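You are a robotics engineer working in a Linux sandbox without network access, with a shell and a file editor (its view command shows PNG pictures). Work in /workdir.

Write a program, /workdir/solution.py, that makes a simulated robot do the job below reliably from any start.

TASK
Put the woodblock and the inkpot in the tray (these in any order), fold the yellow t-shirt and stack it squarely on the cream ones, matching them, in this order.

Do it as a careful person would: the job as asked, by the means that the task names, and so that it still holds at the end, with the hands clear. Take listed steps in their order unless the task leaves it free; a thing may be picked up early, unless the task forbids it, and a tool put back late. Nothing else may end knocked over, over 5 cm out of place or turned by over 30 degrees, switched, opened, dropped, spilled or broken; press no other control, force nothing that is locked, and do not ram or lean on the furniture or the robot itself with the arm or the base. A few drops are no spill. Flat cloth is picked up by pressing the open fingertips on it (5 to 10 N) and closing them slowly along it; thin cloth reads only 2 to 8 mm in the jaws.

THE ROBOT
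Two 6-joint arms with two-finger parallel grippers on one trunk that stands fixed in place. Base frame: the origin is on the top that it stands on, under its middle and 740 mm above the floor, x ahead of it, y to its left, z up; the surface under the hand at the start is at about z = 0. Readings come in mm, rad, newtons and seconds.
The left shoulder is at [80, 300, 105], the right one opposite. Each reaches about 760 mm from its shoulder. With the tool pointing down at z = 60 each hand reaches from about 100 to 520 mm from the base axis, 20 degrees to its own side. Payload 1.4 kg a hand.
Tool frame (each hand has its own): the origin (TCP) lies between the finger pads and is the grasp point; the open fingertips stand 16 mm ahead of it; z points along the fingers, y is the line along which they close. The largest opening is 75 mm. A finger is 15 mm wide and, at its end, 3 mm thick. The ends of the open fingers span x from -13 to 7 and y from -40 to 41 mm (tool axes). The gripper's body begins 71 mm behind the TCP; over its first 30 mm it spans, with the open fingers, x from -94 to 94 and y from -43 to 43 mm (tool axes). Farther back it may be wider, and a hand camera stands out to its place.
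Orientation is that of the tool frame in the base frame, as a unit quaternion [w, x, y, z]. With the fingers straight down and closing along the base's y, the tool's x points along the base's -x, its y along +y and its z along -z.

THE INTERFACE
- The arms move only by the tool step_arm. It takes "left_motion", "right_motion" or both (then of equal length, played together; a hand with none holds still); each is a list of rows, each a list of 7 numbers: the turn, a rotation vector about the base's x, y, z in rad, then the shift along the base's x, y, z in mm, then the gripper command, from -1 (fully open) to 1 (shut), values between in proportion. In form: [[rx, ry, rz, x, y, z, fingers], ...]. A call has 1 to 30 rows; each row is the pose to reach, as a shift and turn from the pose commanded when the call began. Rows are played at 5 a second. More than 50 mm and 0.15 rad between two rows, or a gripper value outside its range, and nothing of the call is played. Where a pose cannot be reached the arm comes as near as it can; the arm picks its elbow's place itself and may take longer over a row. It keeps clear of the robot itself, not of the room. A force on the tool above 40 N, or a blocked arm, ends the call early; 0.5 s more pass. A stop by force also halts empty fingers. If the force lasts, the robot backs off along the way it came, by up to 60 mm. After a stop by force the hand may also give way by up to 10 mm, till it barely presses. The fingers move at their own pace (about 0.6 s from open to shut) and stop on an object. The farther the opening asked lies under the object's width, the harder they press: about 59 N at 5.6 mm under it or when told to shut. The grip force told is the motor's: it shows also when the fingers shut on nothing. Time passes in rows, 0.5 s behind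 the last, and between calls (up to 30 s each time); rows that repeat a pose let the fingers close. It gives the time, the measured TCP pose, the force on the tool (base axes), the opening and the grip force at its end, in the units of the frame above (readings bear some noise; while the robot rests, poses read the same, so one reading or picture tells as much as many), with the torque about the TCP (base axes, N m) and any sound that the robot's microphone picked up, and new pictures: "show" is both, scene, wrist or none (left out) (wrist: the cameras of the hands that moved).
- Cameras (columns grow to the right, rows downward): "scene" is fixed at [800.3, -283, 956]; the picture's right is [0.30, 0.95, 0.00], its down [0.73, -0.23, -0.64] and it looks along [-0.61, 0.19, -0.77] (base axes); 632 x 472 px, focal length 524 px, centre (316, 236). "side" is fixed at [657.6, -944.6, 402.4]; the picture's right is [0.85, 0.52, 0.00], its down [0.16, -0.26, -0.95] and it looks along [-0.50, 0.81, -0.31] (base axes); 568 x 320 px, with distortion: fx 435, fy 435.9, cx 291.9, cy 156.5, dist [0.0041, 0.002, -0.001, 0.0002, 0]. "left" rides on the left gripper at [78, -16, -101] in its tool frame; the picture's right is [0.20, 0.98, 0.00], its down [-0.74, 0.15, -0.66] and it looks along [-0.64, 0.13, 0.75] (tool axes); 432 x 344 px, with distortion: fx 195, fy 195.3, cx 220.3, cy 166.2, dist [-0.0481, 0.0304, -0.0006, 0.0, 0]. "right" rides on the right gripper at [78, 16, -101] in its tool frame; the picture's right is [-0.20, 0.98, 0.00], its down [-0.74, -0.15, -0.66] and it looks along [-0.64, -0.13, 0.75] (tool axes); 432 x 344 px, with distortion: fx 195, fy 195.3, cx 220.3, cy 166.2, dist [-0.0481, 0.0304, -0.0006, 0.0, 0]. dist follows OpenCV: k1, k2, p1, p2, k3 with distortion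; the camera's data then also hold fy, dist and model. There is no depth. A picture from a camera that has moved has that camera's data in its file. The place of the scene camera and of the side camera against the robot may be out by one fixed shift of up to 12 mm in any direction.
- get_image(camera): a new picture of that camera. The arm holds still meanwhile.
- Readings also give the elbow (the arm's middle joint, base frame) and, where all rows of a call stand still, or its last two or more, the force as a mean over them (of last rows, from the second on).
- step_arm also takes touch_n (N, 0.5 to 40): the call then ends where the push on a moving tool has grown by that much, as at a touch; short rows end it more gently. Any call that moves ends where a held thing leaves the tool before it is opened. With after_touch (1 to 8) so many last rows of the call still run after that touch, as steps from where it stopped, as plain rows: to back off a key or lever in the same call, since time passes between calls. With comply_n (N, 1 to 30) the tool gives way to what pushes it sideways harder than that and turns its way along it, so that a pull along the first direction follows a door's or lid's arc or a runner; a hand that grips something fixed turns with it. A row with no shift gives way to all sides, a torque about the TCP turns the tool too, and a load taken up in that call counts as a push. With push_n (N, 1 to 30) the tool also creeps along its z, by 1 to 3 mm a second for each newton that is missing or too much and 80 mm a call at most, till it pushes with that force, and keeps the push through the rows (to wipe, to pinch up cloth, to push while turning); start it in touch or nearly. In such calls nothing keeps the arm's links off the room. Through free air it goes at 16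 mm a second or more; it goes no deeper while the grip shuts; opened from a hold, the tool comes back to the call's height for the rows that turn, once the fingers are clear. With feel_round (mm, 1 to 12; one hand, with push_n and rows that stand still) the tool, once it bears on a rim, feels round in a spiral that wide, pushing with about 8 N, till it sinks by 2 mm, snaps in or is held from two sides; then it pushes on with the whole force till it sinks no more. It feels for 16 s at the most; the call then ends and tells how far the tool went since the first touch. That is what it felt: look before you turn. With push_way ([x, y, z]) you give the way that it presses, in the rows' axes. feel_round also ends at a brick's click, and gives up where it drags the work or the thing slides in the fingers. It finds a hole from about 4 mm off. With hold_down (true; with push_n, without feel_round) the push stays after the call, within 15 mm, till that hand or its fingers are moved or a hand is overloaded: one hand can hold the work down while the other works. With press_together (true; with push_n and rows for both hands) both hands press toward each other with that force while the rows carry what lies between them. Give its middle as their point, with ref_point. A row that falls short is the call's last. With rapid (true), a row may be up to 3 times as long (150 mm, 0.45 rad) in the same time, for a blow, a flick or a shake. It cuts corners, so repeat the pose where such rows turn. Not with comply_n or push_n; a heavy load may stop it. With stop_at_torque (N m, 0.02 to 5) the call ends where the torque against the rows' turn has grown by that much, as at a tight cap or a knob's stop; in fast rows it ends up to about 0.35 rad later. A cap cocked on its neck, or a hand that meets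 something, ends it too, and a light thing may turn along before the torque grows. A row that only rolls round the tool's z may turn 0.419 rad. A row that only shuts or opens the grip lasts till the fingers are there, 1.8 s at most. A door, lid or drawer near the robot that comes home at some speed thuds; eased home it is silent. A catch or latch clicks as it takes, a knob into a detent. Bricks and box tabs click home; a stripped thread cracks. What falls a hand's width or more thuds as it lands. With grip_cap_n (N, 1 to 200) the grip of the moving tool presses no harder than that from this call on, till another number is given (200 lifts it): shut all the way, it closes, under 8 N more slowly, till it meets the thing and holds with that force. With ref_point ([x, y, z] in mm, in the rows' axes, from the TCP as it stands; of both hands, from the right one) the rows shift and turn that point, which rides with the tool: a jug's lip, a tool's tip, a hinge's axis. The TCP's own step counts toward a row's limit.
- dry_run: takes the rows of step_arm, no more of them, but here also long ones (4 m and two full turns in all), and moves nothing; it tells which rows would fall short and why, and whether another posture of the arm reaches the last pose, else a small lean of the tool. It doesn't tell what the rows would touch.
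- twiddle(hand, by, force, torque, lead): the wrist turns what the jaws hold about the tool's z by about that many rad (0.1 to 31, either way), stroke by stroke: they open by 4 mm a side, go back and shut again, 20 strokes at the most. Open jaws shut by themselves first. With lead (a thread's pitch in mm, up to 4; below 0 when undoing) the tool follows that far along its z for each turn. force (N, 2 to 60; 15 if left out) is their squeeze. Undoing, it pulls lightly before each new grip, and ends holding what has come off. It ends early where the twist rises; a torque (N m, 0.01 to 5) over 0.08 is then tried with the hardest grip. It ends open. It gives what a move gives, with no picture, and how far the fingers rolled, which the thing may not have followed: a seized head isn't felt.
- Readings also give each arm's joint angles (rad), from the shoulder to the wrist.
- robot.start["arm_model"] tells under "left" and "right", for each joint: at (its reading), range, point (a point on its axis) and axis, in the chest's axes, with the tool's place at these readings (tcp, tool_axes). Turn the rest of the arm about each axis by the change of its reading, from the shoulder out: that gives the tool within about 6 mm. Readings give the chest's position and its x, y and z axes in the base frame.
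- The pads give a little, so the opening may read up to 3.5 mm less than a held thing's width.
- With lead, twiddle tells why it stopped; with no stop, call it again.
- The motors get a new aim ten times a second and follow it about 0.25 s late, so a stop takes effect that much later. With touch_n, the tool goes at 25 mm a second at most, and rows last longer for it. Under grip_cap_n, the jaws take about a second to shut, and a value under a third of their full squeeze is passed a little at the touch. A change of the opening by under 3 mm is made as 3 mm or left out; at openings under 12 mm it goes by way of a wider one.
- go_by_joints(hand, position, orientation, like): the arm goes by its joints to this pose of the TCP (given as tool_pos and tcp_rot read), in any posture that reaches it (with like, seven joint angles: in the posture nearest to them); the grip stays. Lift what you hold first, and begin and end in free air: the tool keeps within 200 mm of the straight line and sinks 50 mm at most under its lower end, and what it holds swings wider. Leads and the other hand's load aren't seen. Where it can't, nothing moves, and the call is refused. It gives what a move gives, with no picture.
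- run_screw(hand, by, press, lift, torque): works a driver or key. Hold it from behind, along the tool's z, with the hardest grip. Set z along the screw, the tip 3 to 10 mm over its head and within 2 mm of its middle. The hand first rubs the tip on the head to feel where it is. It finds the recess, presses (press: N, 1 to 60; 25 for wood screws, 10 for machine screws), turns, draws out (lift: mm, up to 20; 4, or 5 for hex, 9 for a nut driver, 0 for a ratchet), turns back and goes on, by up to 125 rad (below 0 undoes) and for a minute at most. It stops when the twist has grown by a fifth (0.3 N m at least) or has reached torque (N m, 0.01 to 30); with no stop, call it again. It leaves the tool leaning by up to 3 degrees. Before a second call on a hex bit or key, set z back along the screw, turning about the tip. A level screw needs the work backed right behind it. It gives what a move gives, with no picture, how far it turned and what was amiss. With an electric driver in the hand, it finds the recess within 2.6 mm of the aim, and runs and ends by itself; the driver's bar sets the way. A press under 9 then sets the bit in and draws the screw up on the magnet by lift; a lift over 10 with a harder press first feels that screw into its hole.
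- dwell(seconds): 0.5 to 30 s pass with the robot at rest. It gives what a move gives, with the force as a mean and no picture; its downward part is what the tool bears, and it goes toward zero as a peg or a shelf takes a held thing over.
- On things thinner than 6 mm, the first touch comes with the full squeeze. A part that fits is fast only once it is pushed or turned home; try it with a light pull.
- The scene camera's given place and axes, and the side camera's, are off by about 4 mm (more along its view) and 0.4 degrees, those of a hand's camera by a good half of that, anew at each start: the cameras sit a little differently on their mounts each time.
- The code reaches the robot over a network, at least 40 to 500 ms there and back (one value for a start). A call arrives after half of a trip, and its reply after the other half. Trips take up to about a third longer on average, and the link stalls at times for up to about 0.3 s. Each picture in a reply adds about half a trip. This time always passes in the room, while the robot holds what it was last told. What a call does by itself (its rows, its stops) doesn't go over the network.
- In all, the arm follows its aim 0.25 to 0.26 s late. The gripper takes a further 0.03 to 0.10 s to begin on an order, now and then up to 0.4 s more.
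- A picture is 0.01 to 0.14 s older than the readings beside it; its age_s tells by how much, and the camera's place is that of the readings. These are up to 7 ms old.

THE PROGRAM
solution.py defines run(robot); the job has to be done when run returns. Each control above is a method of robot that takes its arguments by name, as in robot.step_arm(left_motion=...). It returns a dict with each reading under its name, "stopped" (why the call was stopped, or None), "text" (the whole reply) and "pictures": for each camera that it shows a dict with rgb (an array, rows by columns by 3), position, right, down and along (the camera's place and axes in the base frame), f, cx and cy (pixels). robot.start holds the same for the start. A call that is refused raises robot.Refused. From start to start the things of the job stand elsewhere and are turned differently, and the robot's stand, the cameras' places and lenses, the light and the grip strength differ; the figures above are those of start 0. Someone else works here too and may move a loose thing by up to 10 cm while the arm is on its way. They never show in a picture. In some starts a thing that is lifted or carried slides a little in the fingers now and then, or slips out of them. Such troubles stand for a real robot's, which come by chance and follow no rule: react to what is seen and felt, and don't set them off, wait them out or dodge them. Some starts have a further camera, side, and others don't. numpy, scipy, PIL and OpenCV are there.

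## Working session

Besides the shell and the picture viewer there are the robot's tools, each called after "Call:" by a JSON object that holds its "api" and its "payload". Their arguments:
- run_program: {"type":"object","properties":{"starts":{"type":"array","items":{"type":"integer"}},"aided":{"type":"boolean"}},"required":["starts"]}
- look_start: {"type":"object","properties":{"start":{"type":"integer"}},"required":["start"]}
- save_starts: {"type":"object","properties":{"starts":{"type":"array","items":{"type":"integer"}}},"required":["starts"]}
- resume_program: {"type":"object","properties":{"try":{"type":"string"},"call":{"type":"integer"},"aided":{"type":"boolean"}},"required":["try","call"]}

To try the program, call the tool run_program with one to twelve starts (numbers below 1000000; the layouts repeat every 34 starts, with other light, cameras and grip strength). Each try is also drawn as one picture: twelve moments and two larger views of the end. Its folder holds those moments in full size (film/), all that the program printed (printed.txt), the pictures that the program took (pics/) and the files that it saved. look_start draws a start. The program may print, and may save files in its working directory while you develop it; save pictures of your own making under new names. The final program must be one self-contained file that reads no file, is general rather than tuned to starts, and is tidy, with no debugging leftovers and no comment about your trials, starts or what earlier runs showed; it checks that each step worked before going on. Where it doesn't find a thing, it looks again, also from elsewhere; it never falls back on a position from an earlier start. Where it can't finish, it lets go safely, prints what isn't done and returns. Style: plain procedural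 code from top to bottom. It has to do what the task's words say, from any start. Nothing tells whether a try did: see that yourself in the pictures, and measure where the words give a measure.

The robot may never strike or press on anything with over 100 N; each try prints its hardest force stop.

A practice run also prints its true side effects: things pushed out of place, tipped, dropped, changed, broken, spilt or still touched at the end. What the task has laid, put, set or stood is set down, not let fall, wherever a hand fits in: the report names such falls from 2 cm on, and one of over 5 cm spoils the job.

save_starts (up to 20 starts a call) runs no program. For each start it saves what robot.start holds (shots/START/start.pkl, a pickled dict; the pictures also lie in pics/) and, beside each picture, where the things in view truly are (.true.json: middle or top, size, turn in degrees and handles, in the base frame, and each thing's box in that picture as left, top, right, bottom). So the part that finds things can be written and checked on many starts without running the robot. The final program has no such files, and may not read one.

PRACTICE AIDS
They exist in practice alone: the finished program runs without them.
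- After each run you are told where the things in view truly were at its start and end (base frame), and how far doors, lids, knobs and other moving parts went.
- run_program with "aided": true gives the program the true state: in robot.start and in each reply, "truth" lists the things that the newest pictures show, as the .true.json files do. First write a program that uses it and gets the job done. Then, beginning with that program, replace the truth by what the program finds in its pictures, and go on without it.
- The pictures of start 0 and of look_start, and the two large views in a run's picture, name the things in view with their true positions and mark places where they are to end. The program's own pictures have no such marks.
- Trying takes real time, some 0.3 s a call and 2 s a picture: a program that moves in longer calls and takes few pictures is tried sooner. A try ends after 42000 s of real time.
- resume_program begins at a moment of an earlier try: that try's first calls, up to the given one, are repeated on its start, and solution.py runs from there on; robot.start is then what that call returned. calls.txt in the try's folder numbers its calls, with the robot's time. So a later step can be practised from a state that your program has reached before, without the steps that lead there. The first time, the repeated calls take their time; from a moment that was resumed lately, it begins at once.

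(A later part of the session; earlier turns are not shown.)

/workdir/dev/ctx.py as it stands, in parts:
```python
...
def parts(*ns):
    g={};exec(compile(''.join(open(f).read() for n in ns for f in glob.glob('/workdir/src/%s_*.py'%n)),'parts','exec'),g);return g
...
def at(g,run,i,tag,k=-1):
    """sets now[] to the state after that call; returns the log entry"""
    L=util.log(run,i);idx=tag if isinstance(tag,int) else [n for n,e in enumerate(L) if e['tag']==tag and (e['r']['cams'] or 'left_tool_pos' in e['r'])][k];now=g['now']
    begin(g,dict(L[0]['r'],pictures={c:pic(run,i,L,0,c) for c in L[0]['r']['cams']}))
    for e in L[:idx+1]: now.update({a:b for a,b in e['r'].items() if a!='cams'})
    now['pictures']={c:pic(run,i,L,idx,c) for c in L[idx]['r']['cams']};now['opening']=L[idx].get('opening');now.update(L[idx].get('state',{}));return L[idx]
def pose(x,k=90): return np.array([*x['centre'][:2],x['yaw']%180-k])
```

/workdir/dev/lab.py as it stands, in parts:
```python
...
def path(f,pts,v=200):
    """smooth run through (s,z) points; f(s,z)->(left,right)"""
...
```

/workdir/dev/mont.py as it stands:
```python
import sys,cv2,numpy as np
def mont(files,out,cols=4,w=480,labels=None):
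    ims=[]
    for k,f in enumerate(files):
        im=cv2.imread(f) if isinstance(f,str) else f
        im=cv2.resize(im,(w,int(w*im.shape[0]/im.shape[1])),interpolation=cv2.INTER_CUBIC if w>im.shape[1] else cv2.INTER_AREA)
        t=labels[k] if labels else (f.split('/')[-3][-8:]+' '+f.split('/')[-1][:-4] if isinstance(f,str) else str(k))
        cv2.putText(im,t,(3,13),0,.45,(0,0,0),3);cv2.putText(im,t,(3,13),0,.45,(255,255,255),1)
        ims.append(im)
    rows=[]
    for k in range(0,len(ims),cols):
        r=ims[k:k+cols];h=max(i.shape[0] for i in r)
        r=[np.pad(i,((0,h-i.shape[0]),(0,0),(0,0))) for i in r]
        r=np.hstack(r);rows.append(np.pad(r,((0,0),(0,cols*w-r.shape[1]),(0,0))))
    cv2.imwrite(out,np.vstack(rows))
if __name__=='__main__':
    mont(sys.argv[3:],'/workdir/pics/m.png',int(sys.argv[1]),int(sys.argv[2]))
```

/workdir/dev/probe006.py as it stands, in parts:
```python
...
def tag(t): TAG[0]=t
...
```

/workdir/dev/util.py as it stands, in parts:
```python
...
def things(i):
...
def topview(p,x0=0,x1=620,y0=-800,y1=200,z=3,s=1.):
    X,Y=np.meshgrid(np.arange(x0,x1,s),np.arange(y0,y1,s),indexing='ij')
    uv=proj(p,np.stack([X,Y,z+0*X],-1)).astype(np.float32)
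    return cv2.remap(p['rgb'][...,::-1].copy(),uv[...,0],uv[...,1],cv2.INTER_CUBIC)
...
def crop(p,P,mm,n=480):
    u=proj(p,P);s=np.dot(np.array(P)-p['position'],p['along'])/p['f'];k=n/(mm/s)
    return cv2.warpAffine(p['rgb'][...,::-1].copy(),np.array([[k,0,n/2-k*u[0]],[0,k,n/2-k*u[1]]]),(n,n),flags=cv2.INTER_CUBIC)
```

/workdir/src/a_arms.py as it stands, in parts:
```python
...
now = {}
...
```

Call:
{"api": "run_program", "payload": {"starts": [34,37,43,47,53,56,60,58,39,45,35,42], "aided": true}}

```text
start 34: the program ran to its end; ended at 173 s after 85 calls; force stops 0; side effects: none; picture: runs/007_start34/film.png
truly, at the start (base frame, mm): woodblock middle [477.0, 329.0, 10.0], turned -90.0 degrees; tray top [166.0, 48.0, 10.0], turned 88.0 degrees; inkpot middle [363.0, 303.0, 20.0], turned -81.0 degrees; yellow t-shirt middle [266.0, -548.0, 32.0], its own corners (two of the hem, then the upper outer ends) [[344.0, -561.0, 1.0], [272.0, -554.0, 1.0], [239.0, -441.0, 1.0], [303.0, -635.0, 1.0]], the middle of its top edge [189.0, -509.0, 5.0], 20% lying open; folded cream t-shirt middle [359.0, 42.0, 37.0], turned 88.0 degrees; folded cream t-shirt middle [352.0, 43.0, 16.0], turned 87.0 degrees; stock board middle [296.0, 43.0, 3.0], turned 88.0 degrees; tray middle [166.0, 48.0, 17.0], turned 88.0 degrees
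truly, at the end (base frame, mm): woodblock middle [164.0, 79.0, 20.0], turned 180.0 degrees; tray top [166.0, 48.0, 10.0], turned 87.0 degrees; inkpot middle [167.0, -2.0, 30.0], turned -82.0 degrees; yellow t-shirt middle [326.0, -14.0, 59.0], its own corners (two of the hem, then the upper outer ends) [[483.0, 4.0, 51.0], [457.0, -67.0, 42.0], [277.0, -51.0, 55.0], [285.0, 52.0, 49.0]], the middle of its top edge [244.0, 60.0, 68.0], 26% lying open; folded cream t-shirt middle [359.0, 42.0, 37.0], turned 88.0 degrees; stock board middle [296.0, 43.0, 3.0], turned 88.0 degrees; tray middle [166.0, 48.0, 17.0], turned 87.0 degrees; folded cream t-shirt middle [352.0, 43.0, 16.0], turned 87.0 degrees
me 0 0 135 220 84 62
STOP stow.set_down stopped in row 10 (left hand): the held thing left the tool; the commanded pose is now the measured one []
end [-101.  -97.] [136.  62.] [-65. -13.] 102.0
STOP after None ['left hand out of reach, approached as far as the arm can: row 4 (row 4: the arm would meet the other arm; short by 17.0 ']
STOP after.let_go None ["left hand out of reach, approached as far as the arm can: row 1 (row 1: the arm can't take that pose from this posture; "]
patted [-156. -136.] [127.  54.] [-116.   14.] 112.0

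start 37: the program ran to its end; ended at 117 s after 57 calls; force stops 0; side effects: none; picture: runs/007_start37/film.png
truly, at the start (base frame, mm): woodblock middle [469.0, 236.0, 10.0], turned -113.0 degrees; tray top [239.0, 18.0, 10.0], turned 80.0 degrees; inkpot middle [377.0, 233.0, 20.0], turned -76.0 degrees; yellow t-shirt middle [362.0, -516.0, 32.0], its own corners (two of the hem, then the upper outer ends) [[441.0, -526.0, 1.0], [368.0, -521.0, 1.0], [332.0, -409.0, 1.0], [402.0, -601.0, 1.0]], the middle of its top edge [284.0, -478.0, 5.0], 21% lying open; folded cream t-shirt middle [430.0, -12.0, 37.0], turned 81.0 degrees; folded cream t-shirt middle [423.0, -6.0, 16.0], turned 80.0 degrees; stock board middle [367.0, -4.0, 3.0], turned 80.0 degrees; purple block middle [400.0, 605.0, 12.0], turned -178.0 degrees; tray middle [239.0, 18.0, 17.0], turned 80.0 degrees; address label middle [265.0, 665.0, 75.0], turned 90.0 degrees; label feeder middle [239.0, 665.0, 38.0], turned 90.0 degrees
truly, at the end (base frame, mm): woodblock middle [240.0, 45.0, 20.0], turned 172.0 degrees; tray top [236.0, 10.0, 10.0], turned 80.0 degrees; inkpot middle [229.0, -27.0, 30.0], turned -68.0 degrees; yellow t-shirt middle [454.0, -41.0, 59.0], its own corners (two of the hem, then the upper outer ends) [[459.0, -77.0, 56.0], [512.0, -112.0, 51.0], [312.0, -53.0, 63.0], [460.0, -11.0, 49.0]], the middle of its top edge [390.0, -60.0, 57.0], 29% lying open; folded cream t-shirt middle [432.0, -12.0, 37.0], turned 81.0 degrees; folded cream t-shirt middle [424.0, -6.0, 16.0], turned 80.0 degrees; stock board middle [367.0, -4.0, 3.0], turned 80.0 degrees; tray middle [236.0, 10.0, 17.0], turned 80.0 degrees
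me 3 0 135 220 84 62
end [ -89. -105.] [151.  68.] [-34. -54.] 87.0

start 43: the program ran to its end; ended at 183 s after 79 calls; force stops 0; side effects: none; picture: runs/007_start43/film.png
truly, at the start (base frame, mm): woodblock middle [424.0, 279.0, 10.0], turned -105.0 degrees; tray top [147.0, 53.0, 10.0], turned 97.0 degrees; inkpot middle [286.0, 262.0, 20.0], turned -96.0 degrees; yellow t-shirt middle [160.0, -522.0, 32.0], its own corners (two of the hem, then the upper outer ends) [[235.0, -546.0, 1.0], [165.0, -528.0, 1.0], [150.0, -412.0, 1.0], [182.0, -613.0, 1.0]], the middle of its top edge [90.0, -470.0, 5.0], 20% lying open; folded cream t-shirt middle [339.0, 78.0, 37.0], turned 97.0 degrees; folded cream t-shirt middle [330.0, 71.0, 16.0], turned 96.0 degrees; stock board middle [276.0, 68.0, 3.0], turned 97.0 degrees; purple block middle [300.0, 605.0, 12.0], turned -178.0 degrees; tray middle [147.0, 53.0, 17.0], turned 97.0 degrees; address label middle [165.0, 665.0, 75.0], turned 90.0 degrees
truly, at the end (base frame, mm): woodblock middle [145.0, 82.0, 20.0], turned -173.0 degrees; inkpot middle [150.0, 9.0, 30.0], turned -73.0 degrees; yellow t-shirt middle [350.0, 65.0, 60.0], its own corners (two of the hem, then the upper outer ends) [[440.0, 177.0, 24.0], [403.0, 64.0, 49.0], [257.0, -28.0, 61.0], [316.0, 93.0, 54.0]], the middle of its top edge [292.0, 108.0, 59.0], 27% lying open; folded cream t-shirt middle [340.0, 77.0, 37.0], turned 97.0 degrees; stock board middle [277.0, 68.0, 3.0], turned 97.0 degrees; folded cream t-shirt middle [331.0, 70.0, 16.0], turned 96.0 degrees; tray middle [147.0, 53.0, 17.0], turned 97.0 degrees; door lever middle [-322.0, -911.0, 281.0], turned to -0.0 degrees (shut 0.0, open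 40.0); purple block middle [300.0, 605.0, 12.0], turned -178.0 degrees
truly, parts that move: door lever turns from 0 (shut) to 40 (open) degrees: -0 at the start, -0 to -0 on the way, -0 at the end
me 9 0 135 140 74 54
STOP stow.set_down stopped in row 8 (left hand): the held thing left the tool; the commanded pose is now the measured one []
end [-115.  -98.] [124.  93.] [-39.  36.] 104.0
patted [-116.  -94.] [131.  91.] [-44.  37.] 92.0

start 47: the program ran to its end; ended at 137 s after 59 calls; force stops 0; side effects: none; picture: runs/007_start47/film.png
truly, at the start (base frame, mm): woodblock middle [413.0, 340.0, 10.0], turned -105.0 degrees; tray top [188.0, 64.0, 10.0], turned 89.0 degrees; inkpot middle [325.0, 303.0, 20.0], turned -126.0 degrees; yellow t-shirt middle [320.0, -493.0, 32.0], its own corners (two of the hem, then the upper outer ends) [[398.0, -508.0, 1.0], [325.0, -499.0, 1.0], [296.0, -385.0, 1.0], [354.0, -581.0, 1.0]], the middle of its top edge [244.0, -451.0, 5.0], 20% lying open; folded cream t-shirt middle [382.0, 62.0, 37.0], turned 89.0 degrees; folded cream t-shirt middle [374.0, 62.0, 16.0], turned 88.0 degrees; stock board middle [318.0, 61.0, 3.0], turned 89.0 degrees; tray middle [188.0, 64.0, 17.0], turned 89.0 degrees; purple block middle [350.0, 655.0, 12.0], turned -178.0 degrees
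truly, at the end (base frame, mm): woodblock middle [191.0, 100.0, 20.0], turned 179.0 degrees; inkpot middle [185.0, 22.0, 30.0], turned -130.0 degrees; yellow t-shirt middle [393.0, 57.0, 65.0], its own corners (two of the hem, then the upper outer ends) [[316.0, 62.0, 70.0], [327.0, 40.0, 51.0], [385.0, 25.0, 56.0], [382.0, 105.0, 62.0]], the middle of its top edge [291.0, 72.0, 52.0], 22% lying open; folded cream t-shirt middle [385.0, 64.0, 37.0], turned 90.0 degrees; folded cream t-shirt middle [375.0, 60.0, 16.0], turned 88.0 degrees; stock board middle [318.0, 61.0, 3.0], turned 89.0 degrees; tray middle [188.0, 64.0, 17.0], turned 89.0 degrees
truly, parts that move: door lever turns from 0 (shut) to 40 (open) degrees: -0 at the start, -0 to -0 on the way, -0 at the end
me 13 0 120 140 84 62
end [-107.  -79.] [104.  69.] [-94.   8.] 106.0

start 53: the program ran to its end; ended at 186 s after 77 calls; force stops 0; side effects: shirt tray was pushed out of place; picture: runs/007_start53/film.png
truly, at the start (base frame, mm): woodblock middle [524.0, 440.0, 10.0], turned -121.0 degrees; tray top [218.0, 206.0, 10.0], turned 85.0 degrees; inkpot middle [429.0, 446.0, 20.0], turned -101.0 degrees; yellow t-shirt middle [312.0, -372.0, 32.0], its own corners (two of the hem, then the upper outer ends) [[391.0, -367.0, 1.0], [319.0, -376.0, 1.0], [262.0, -274.0, 1.0], [368.0, -449.0, 1.0]], the middle of its top edge [228.0, -351.0, 5.0], 21% lying open; purple block middle [400.0, 805.0, 12.0], turned -178.0 degrees; address label middle [265.0, 865.0, 75.0], turned 90.0 degrees; label feeder middle [239.0, 865.0, 38.0], turned 90.0 degrees; tray middle [218.0, 206.0, 17.0], turned 85.0 degrees; stock board middle [347.0, 194.0, 3.0], turned 85.0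 degrees; folded cream t-shirt middle [410.0, 190.0, 37.0], turned 85.0 degrees; folded cream t-shirt middle [403.0, 194.0, 16.0], turned 84.0 degrees
truly, at the end (base frame, mm): woodblock middle [204.0, 156.0, 20.0], turned 169.0 degrees; tray top [203.0, 118.0, 10.0], turned 80.0 degrees; inkpot middle [206.0, 76.0, 30.0], turned -132.0 degrees; yellow t-shirt middle [442.0, 169.0, 62.0], its own corners (two of the hem, then the upper outer ends) [[363.0, 163.0, 55.0], [409.0, 133.0, 49.0], [468.0, 132.0, 53.0], [402.0, 209.0, 57.0]], the middle of its top edge [335.0, 147.0, 65.0], 24% lying open; stock board middle [347.0, 194.0, 3.0], turned 85.0 degrees; folded cream t-shirt middle [412.0, 167.0, 37.0], turned 102.0 degrees; tray middle [203.0, 118.0, 17.0], turned 80.0 degrees; folded cream t-shirt middle [404.0, 193.0, 16.0], turned 84.0 degrees
me 19 0 135 220 84 62
end [-97. -92.] [134.  61.] [-84.   1.] 98.0
patted [-95. -96.] [135.  61.] [-79.  -4.] 87.0

start 56: the program ran to its end; ended at 174 s after 65 calls; force stops 0; side effects: none; picture: runs/007_start56/film.png
truly, at the start (base frame, mm): woodblock middle [478.0, 219.0, 10.0], turned -89.0 degrees; tray top [202.0, 34.0, 10.0], turned 75.0 degrees; inkpot middle [326.0, 237.0, 20.0], turned -102.0 degrees; yellow t-shirt middle [189.0, -551.0, 32.0], its own corners (two of the hem, then the upper outer ends) [[267.0, -567.0, 1.0], [194.0, -557.0, 1.0], [166.0, -443.0, 1.0], [223.0, -639.0, 1.0]], the middle of its top edge [113.0, -509.0, 5.0], 21% lying open; purple block middle [350.0, 555.0, 12.0], turned -178.0 degrees; folded cream t-shirt middle [389.0, -15.0, 37.0], turned 75.0 degrees; folded cream t-shirt middle [383.0, -12.0, 16.0], turned 74.0 degrees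; stock board middle [327.0, 0.0, 3.0], turned 75.0 degrees; tray middle [202.0, 34.0, 17.0], turned 75.0 degrees; address label middle [215.0, 615.0, 75.0], turned 90.0 degrees; label feeder middle [189.0, 615.0, 38.0], turned 90.0 degrees
truly, at the end (base frame, mm): woodblock middle [209.0, 73.0, 20.0], turned -14.0 degrees; tray top [203.0, 33.0, 10.0], turned 74.0 degrees; inkpot middle [188.0, -30.0, 30.0], turned -110.0 degrees; yellow t-shirt middle [423.0, -54.0, 59.0], its own corners (two of the hem, then the upper outer ends) [[465.0, -28.0, 55.0], [496.0, -149.0, 2.0], [311.0, -25.0, 58.0], [448.0, 0.0, 49.0]], the middle of its top edge [318.0, -9.0, 59.0], 27% lying open; folded cream t-shirt middle [395.0, -3.0, 37.0], turned 69.0 degrees; folded cream t-shirt middle [388.0, -7.0, 16.0], turned 74.0 degrees; stock board middle [328.0, -1.0, 3.0], turned 74.0 degrees; tray middle [203.0, 33.0, 17.0], turned 74.0 degrees
truly, parts that move: door lever turns from 0 (shut) to 40 (open) degrees: -0 at the start, -0 to -0 on the way, -0 at the end
me 22 20 135 220 74 54
end [-100. -108.] [177.  59.] [-70. -33.] 97.0

start 60: the program ran to its end; ended at 192 s after 83 calls; force stops 0; side effects: none; picture: runs/007_start60/film.png
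truly, at the start (base frame, mm): woodblock middle [473.0, 271.0, 10.0], turned -121.0 degrees; tray top [194.0, 71.0, 10.0], turned 86.0 degrees; inkpot middle [348.0, 332.0, 20.0], turned -77.0 degrees; yellow t-shirt middle [285.0, -526.0, 32.0], its own corners (two of the hem, then the upper outer ends) [[364.0, -532.0, 1.0], [291.0, -530.0, 1.0], [249.0, -421.0, 1.0], [329.0, -609.0, 1.0]], the middle of its top edge [205.0, -493.0, 5.0], 21% lying open; folded cream t-shirt middle [387.0, 58.0, 37.0], turned 86.0 degrees; folded cream t-shirt middle [380.0, 61.0, 16.0], turned 85.0 degrees; stock board middle [324.0, 61.0, 3.0], turned 86.0 degrees; tray middle [194.0, 71.0, 17.0], turned 86.0 degrees; purple block middle [350.0, 655.0, 12.0], turned -178.0 degrees
truly, at the end (base frame, mm): woodblock middle [199.0, 105.0, 20.0], turned -9.0 degrees; tray top [194.0, 71.0, 10.0], turned 86.0 degrees; inkpot middle [192.0, 31.0, 30.0], turned -89.0 degrees; yellow t-shirt middle [405.0, 44.0, 62.0], its own corners (two of the hem, then the upper outer ends) [[488.0, -9.0, 55.0], [406.0, -41.0, 41.0], [334.0, 23.0, 55.0], [353.0, 63.0, 65.0]], the middle of its top edge [276.0, 54.0, 49.0], 28% lying open; tray middle [194.0, 71.0, 17.0], turned 86.0 degrees; stock board middle [324.0, 61.0, 3.0], turned 86.0 degrees; folded cream t-shirt middle [388.0, 58.0, 37.0], turned 86.0 degrees; folded cream t-shirt middle [381.0, 61.0, 16.0], turned 85.0 degrees
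me 26 0 135 140 84 62
end [-114.  -95.] [129.  84.] [-111.   -6.] 108.0
patted [-115.  -93.] [132.  79.] [-111.  -12.] 100.0

start 58: the program ran to its end; ended at 128 s after 57 calls; force stops 0; side effects: none; picture: runs/007_start58/film.png
truly, at the start (base frame, mm): woodblock middle [450.0, 298.0, 10.0], turned -78.0 degrees; tray top [212.0, 78.0, 10.0], turned 96.0 degrees; inkpot middle [345.0, 315.0, 20.0], turned -99.0 degrees; yellow t-shirt middle [197.0, -521.0, 32.0], its own corners (two of the hem, then the upper outer ends) [[275.0, -529.0, 1.0], [203.0, -526.0, 1.0], [164.0, -415.0, 1.0], [238.0, -606.0, 1.0]], the middle of its top edge [118.0, -485.0, 5.0], 20% lying open; folded cream t-shirt middle [404.0, 100.0, 37.0], turned 97.0 degrees; folded cream t-shirt middle [395.0, 94.0, 16.0], turned 95.0 degrees; stock board middle [341.0, 92.0, 3.0], turned 96.0 degrees; tray middle [212.0, 78.0, 17.0], turned 96.0 degrees; purple block middle [350.0, 655.0, 12.0], turned -178.0 degrees
truly, at the end (base frame, mm): woodblock middle [208.0, 115.0, 20.0], turned 8.0 degrees; tray top [212.0, 78.0, 10.0], turned 96.0 degrees; inkpot middle [219.0, 35.0, 30.0], turned -93.0 degrees; yellow t-shirt middle [406.0, 107.0, 64.0], its own corners (two of the hem, then the upper outer ends) [[319.0, 82.0, 60.0], [339.0, 63.0, 49.0], [368.0, 97.0, 53.0], [411.0, 158.0, 70.0]], the middle of its top edge [305.0, 91.0, 58.0], 24% lying open; folded cream t-shirt middle [405.0, 100.0, 37.0], turned 97.0 degrees; folded cream t-shirt middle [396.0, 93.0, 16.0], turned 95.0 degrees; stock board middle [342.0, 91.0, 3.0], turned 96.0 degrees; tray middle [212.0, 78.0, 17.0], turned 96.0 degrees
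me 24 0 120 140 84 62
end [-102.  -81.] [106.  86.] [-100.    3.] 92.0

start 39: the program ran to its end; ended at 96 s after 37 calls; force stops 0; side effects: shirt is still touched; picture: runs/007_start39/film.png
truly, at the start (base frame, mm): woodblock middle [424.0, 295.0, 10.0], turned -64.0 degrees; tray top [221.0, 92.0, 10.0], turned 91.0 degrees; inkpot middle [319.0, 304.0, 20.0], turned -113.0 degrees; yellow t-shirt middle [316.0, -449.0, 32.0], its own corners (two of the hem, then the upper outer ends) [[393.0, -428.0, 1.0], [323.0, -451.0, 1.0], [247.0, -362.0, 1.0], [385.0, -513.0, 1.0]], the middle of its top edge [230.0, -444.0, 5.0], 21% lying open; folded cream t-shirt middle [415.0, 97.0, 37.0], turned 91.0 degrees; folded cream t-shirt middle [406.0, 95.0, 16.0], turned 90.0 degrees; stock board middle [351.0, 94.0, 3.0], turned 91.0 degrees; tray middle [221.0, 92.0, 17.0], turned 91.0 degrees; purple block middle [350.0, 655.0, 12.0], turned -178.0 degrees
truly, at the end (base frame, mm): woodblock middle [224.0, 137.0, 20.0], turned 2.0 degrees; tray top [221.0, 92.0, 10.0], turned 91.0 degrees; inkpot middle [225.0, 57.0, 30.0], turned -113.0 degrees; yellow t-shirt middle [340.0, 128.0, 313.0], its own corners (two of the hem, then the upper outer ends) [[366.0, 10.0, 105.0], [346.0, 303.0, 150.0], [333.0, 321.0, 343.0], [313.0, -41.0, 379.0]], the middle of its top edge [303.0, 79.0, 329.0], 18% lying open; folded cream t-shirt middle [415.0, 97.0, 37.0], turned 91.0 degrees; folded cream t-shirt middle [406.0, 95.0, 16.0], turned 90.0 degrees; stock board middle [351.0, 94.0, 3.0], turned 91.0 degrees; tray middle [221.0, 92.0, 17.0], turned 91.0 degrees
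me 5 0 135 220 74 54
STOP shake_out.let_go None ['left hand out of reach, approached as far as the arm can: row 4 (row 4: joint 4 at its end (1 is at the shoulder); short']
Stopped: the shirt has slipped out of the fingers. Not done: fold and stack the shirt.

start 45: the program ran to its end; ended at 130 s after 59 calls; force stops 0; side effects: none; picture: runs/007_start45/film.png
truly, at the start (base frame, mm): woodblock middle [469.0, 356.0, 10.0], turned -86.0 degrees; tray top [221.0, 102.0, 10.0], turned 103.0 degrees; inkpot middle [405.0, 384.0, 20.0], turned -80.0 degrees; yellow t-shirt middle [277.0, -409.0, 32.0], its own corners (two of the hem, then the upper outer ends) [[356.0, -404.0, 1.0], [284.0, -413.0, 1.0], [227.0, -311.0, 1.0], [332.0, -486.0, 1.0]], the middle of its top edge [193.0, -387.0, 5.0], 21% lying open; folded cream t-shirt middle [409.0, 147.0, 37.0], turned 103.0 degrees; folded cream t-shirt middle [401.0, 139.0, 16.0], turned 102.0 degrees; stock board middle [348.0, 131.0, 3.0], turned 103.0 degrees; tray middle [221.0, 102.0, 17.0], turned 103.0 degrees; purple block middle [400.0, 705.0, 12.0], turned -178.0 degrees
truly, at the end (base frame, mm): woodblock middle [214.0, 130.0, 20.0], turned -165.0 degrees; tray top [223.0, 97.0, 10.0], turned 103.0 degrees; inkpot middle [243.0, 33.0, 30.0], turned -91.0 degrees; yellow t-shirt middle [427.0, 126.0, 64.0], its own corners (two of the hem, then the upper outer ends) [[386.0, 94.0, 66.0], [402.0, 48.0, 36.0], [422.0, 116.0, 49.0], [377.0, 152.0, 57.0]], the middle of its top edge [320.0, 155.0, 70.0], 21% lying open; folded cream t-shirt middle [410.0, 147.0, 37.0], turned 103.0 degrees; folded cream t-shirt middle [402.0, 138.0, 16.0], turned 102.0 degrees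; stock board middle [348.0, 131.0, 3.0], turned 103.0 degrees; tray middle [223.0, 97.0, 17.0], turned 103.0 degrees
me 11 20 135 220 84 62
end [-105.  -87.] [120.  56.] [-86.  28.] 92.0

start 35: the program ran to its end; ended at 146 s after 58 calls; force stops 0; side effects: none; picture: runs/007_start35/film.png
truly, at the start (base frame, mm): woodblock middle [525.0, 487.0, 10.0], turned -99.0 degrees; tray top [247.0, 291.0, 10.0], turned 71.0 degrees; inkpot middle [369.0, 470.0, 20.0], turned -79.0 degrees; yellow t-shirt middle [354.0, -316.0, 32.0], its own corners (two of the hem, then the upper outer ends) [[433.0, -307.0, 1.0], [361.0, -319.0, 1.0], [300.0, -219.0, 1.0], [413.0, -390.0, 1.0]], the middle of its top edge [270.0, -297.0, 5.0], 20% lying open; address label middle [265.0, 915.0, 75.0], turned 90.0 degrees; purple block middle [400.0, 855.0, 12.0], turned -178.0 degrees; label feeder middle [239.0, 915.0, 38.0], turned 90.0 degrees; tray middle [247.0, 291.0, 17.0], turned 71.0 degrees; stock board middle [370.0, 249.0, 3.0], turned 71.0 degrees; folded cream t-shirt middle [431.0, 231.0, 37.0], turned 72.0 degrees; folded cream t-shirt middle [425.0, 232.0, 16.0], turned 71.0 degrees
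truly, at the end (base frame, mm): woodblock middle [251.0, 329.0, 20.0], turned 165.0 degrees; tray top [247.0, 291.0, 10.0], turned 71.0 degrees; inkpot middle [234.0, 253.0, 30.0], turned -125.0 degrees; yellow t-shirt middle [438.0, 237.0, 66.0], its own corners (two of the hem, then the upper outer ends) [[557.0, 265.0, 38.0], [404.0, 154.0, 49.0], [374.0, 271.0, 49.0], [492.0, 268.0, 54.0]], the middle of its top edge [417.0, 222.0, 66.0], 25% lying open; folded cream t-shirt middle [431.0, 231.0, 37.0], turned 72.0 degrees; folded cream t-shirt middle [425.0, 232.0, 16.0], turned 71.0 degrees; stock board middle [370.0, 249.0, 3.0], turned 71.0 degrees; tray middle [247.0, 291.0, 17.0], turned 71.0 degrees
truly, parts that move: door lever turns from 0 (shut) to 40 (open) degrees: -0 at the start, -0 to -0 on the way, -0 at the end
me 1 0 135 140 84 62
end [-73. -70.] [149. 107.] [-11. -13.] 116.0

start 42: the program ran to its end; ended at 146 s after 64 calls; force stops 0; side effects: none; picture: runs/007_start42/film.png
truly, at the start (base frame, mm): woodblock middle [487.0, 557.0, 10.0], turned -61.0 degrees; tray top [260.0, 307.0, 10.0], turned 90.0 degrees; inkpot middle [375.0, 519.0, 20.0], turned -121.0 degrees; yellow t-shirt middle [277.0, -207.0, 32.0], its own corners (two of the hem, then the upper outer ends) [[356.0, -217.0, 1.0], [283.0, -212.0, 1.0], [248.0, -100.0, 1.0], [316.0, -293.0, 1.0]], the middle of its top edge [200.0, -168.0, 5.0], 21% lying open; tray middle [260.0, 307.0, 17.0], turned 90.0 degrees; address label middle [265.0, 965.0, 75.0], turned 90.0 degrees; label feeder middle [239.0, 965.0, 38.0], turned 90.0 degrees; purple block middle [400.0, 905.0, 12.0], turned -178.0 degrees; stock board middle [389.0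, 307.0, 3.0], turned 90.0 degrees; folded cream t-shirt middle [453.0, 308.0, 37.0], turned 90.0 degrees; folded cream t-shirt middle [446.0, 307.0, 16.0], turned 89.0 degrees
truly, at the end (base frame, mm): woodblock middle [265.0, 348.0, 20.0], turned 179.0 degrees; tray top [260.0, 307.0, 10.0], turned 90.0 degrees; inkpot middle [262.0, 266.0, 30.0], turned -154.0 degrees; yellow t-shirt middle [465.0, 324.0, 71.0], its own corners (two of the hem, then the upper outer ends) [[405.0, 308.0, 69.0], [389.0, 345.0, 53.0], [472.0, 334.0, 48.0], [482.0, 341.0, 77.0]], the middle of its top edge [376.0, 330.0, 50.0], 20% lying open; folded cream t-shirt middle [453.0, 308.0, 37.0], turned 90.0 degrees; folded cream t-shirt middle [446.0, 307.0, 16.0], turned 89.0 degrees; stock board middle [390.0, 307.0, 3.0], turned 90.0 degrees; tray middle [260.0, 307.0, 17.0], turned 90.0 degrees
me 8 0 120 140 74 54
STOP stow.set_down stopped in row 5 (left hand): the held thing left the tool; the commanded pose is now the measured one []
STOP fold_sides.carry None ['right hand out of reach, approached as far as the arm can: row 8 (row 8: the arm is stretched; short by 9.0 mm and 0.0 r']
STOP fold_sides.carry None ['right hand out of reach, approached as far as the arm can: row 1 (row 1: the arm is stretched; short by 15.0 mm and 0.01']
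end [-95. -55.] [103. 105.] [-77.  22.] 123.0
```

```bash
cd /workdir; cat > dev/sheet.py <<'E'
"""sheet.py run ids.. : top views of each stage"""
import sys;sys.path.insert(0,'/workdir/dev')
from ctx import *
g=parts('a','b');now=g['now'];run=int(sys.argv[1]);ims=[];labs=[]
def last(L,tag,cam): 
    k=[n for n,e in enumerate(L) if e['tag']==tag and cam in e['r']['cams']];return k
for i in map(int,sys.argv[2:]):
    L=util.log(run,i);p=pose(util.things(i)['cream1']);row=0
    for tag,z,mm,k in(('shake_out.clear_view',4,520,0),('fold_in_half.clear_view',4,520,0),('fold_in_half.carry',None,560,0),('fold_sides.clear_view',58,460,0),('fold_sides.carry',None,460,0),('see_shirt.clear_view',70,340,0)):
        cam='side' if z is None and last(L,tag,'side') else 'scene';idx=last(L,tag,cam)
        if not idx: ims.append(np.zeros((320,320,3),np.uint8));labs.append('');continue
        e=at(g,run,i,idx[k]);c=now['pictures'][cam];y=[util.yel(x) for x in L[:idx[k]+1] if util.yel(x)][-1];t=np.array(y['centre'])
        if z==70: t=p
        ims.append(util.crop(c,t,mm,320) if z is None else util.topview(c,t[0]-mm/2,t[0]+mm/2,t[1]-mm/2,t[1]+mm/2,z,mm/320));labs.append('%d %s'%(i,tag[:14]))
mont(ims,'/workdir/pics/m.png',6,320,labs)
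E
python3 dev/sheet.py 7 34 37 43 47 53 56
```

```text
(no output)
```

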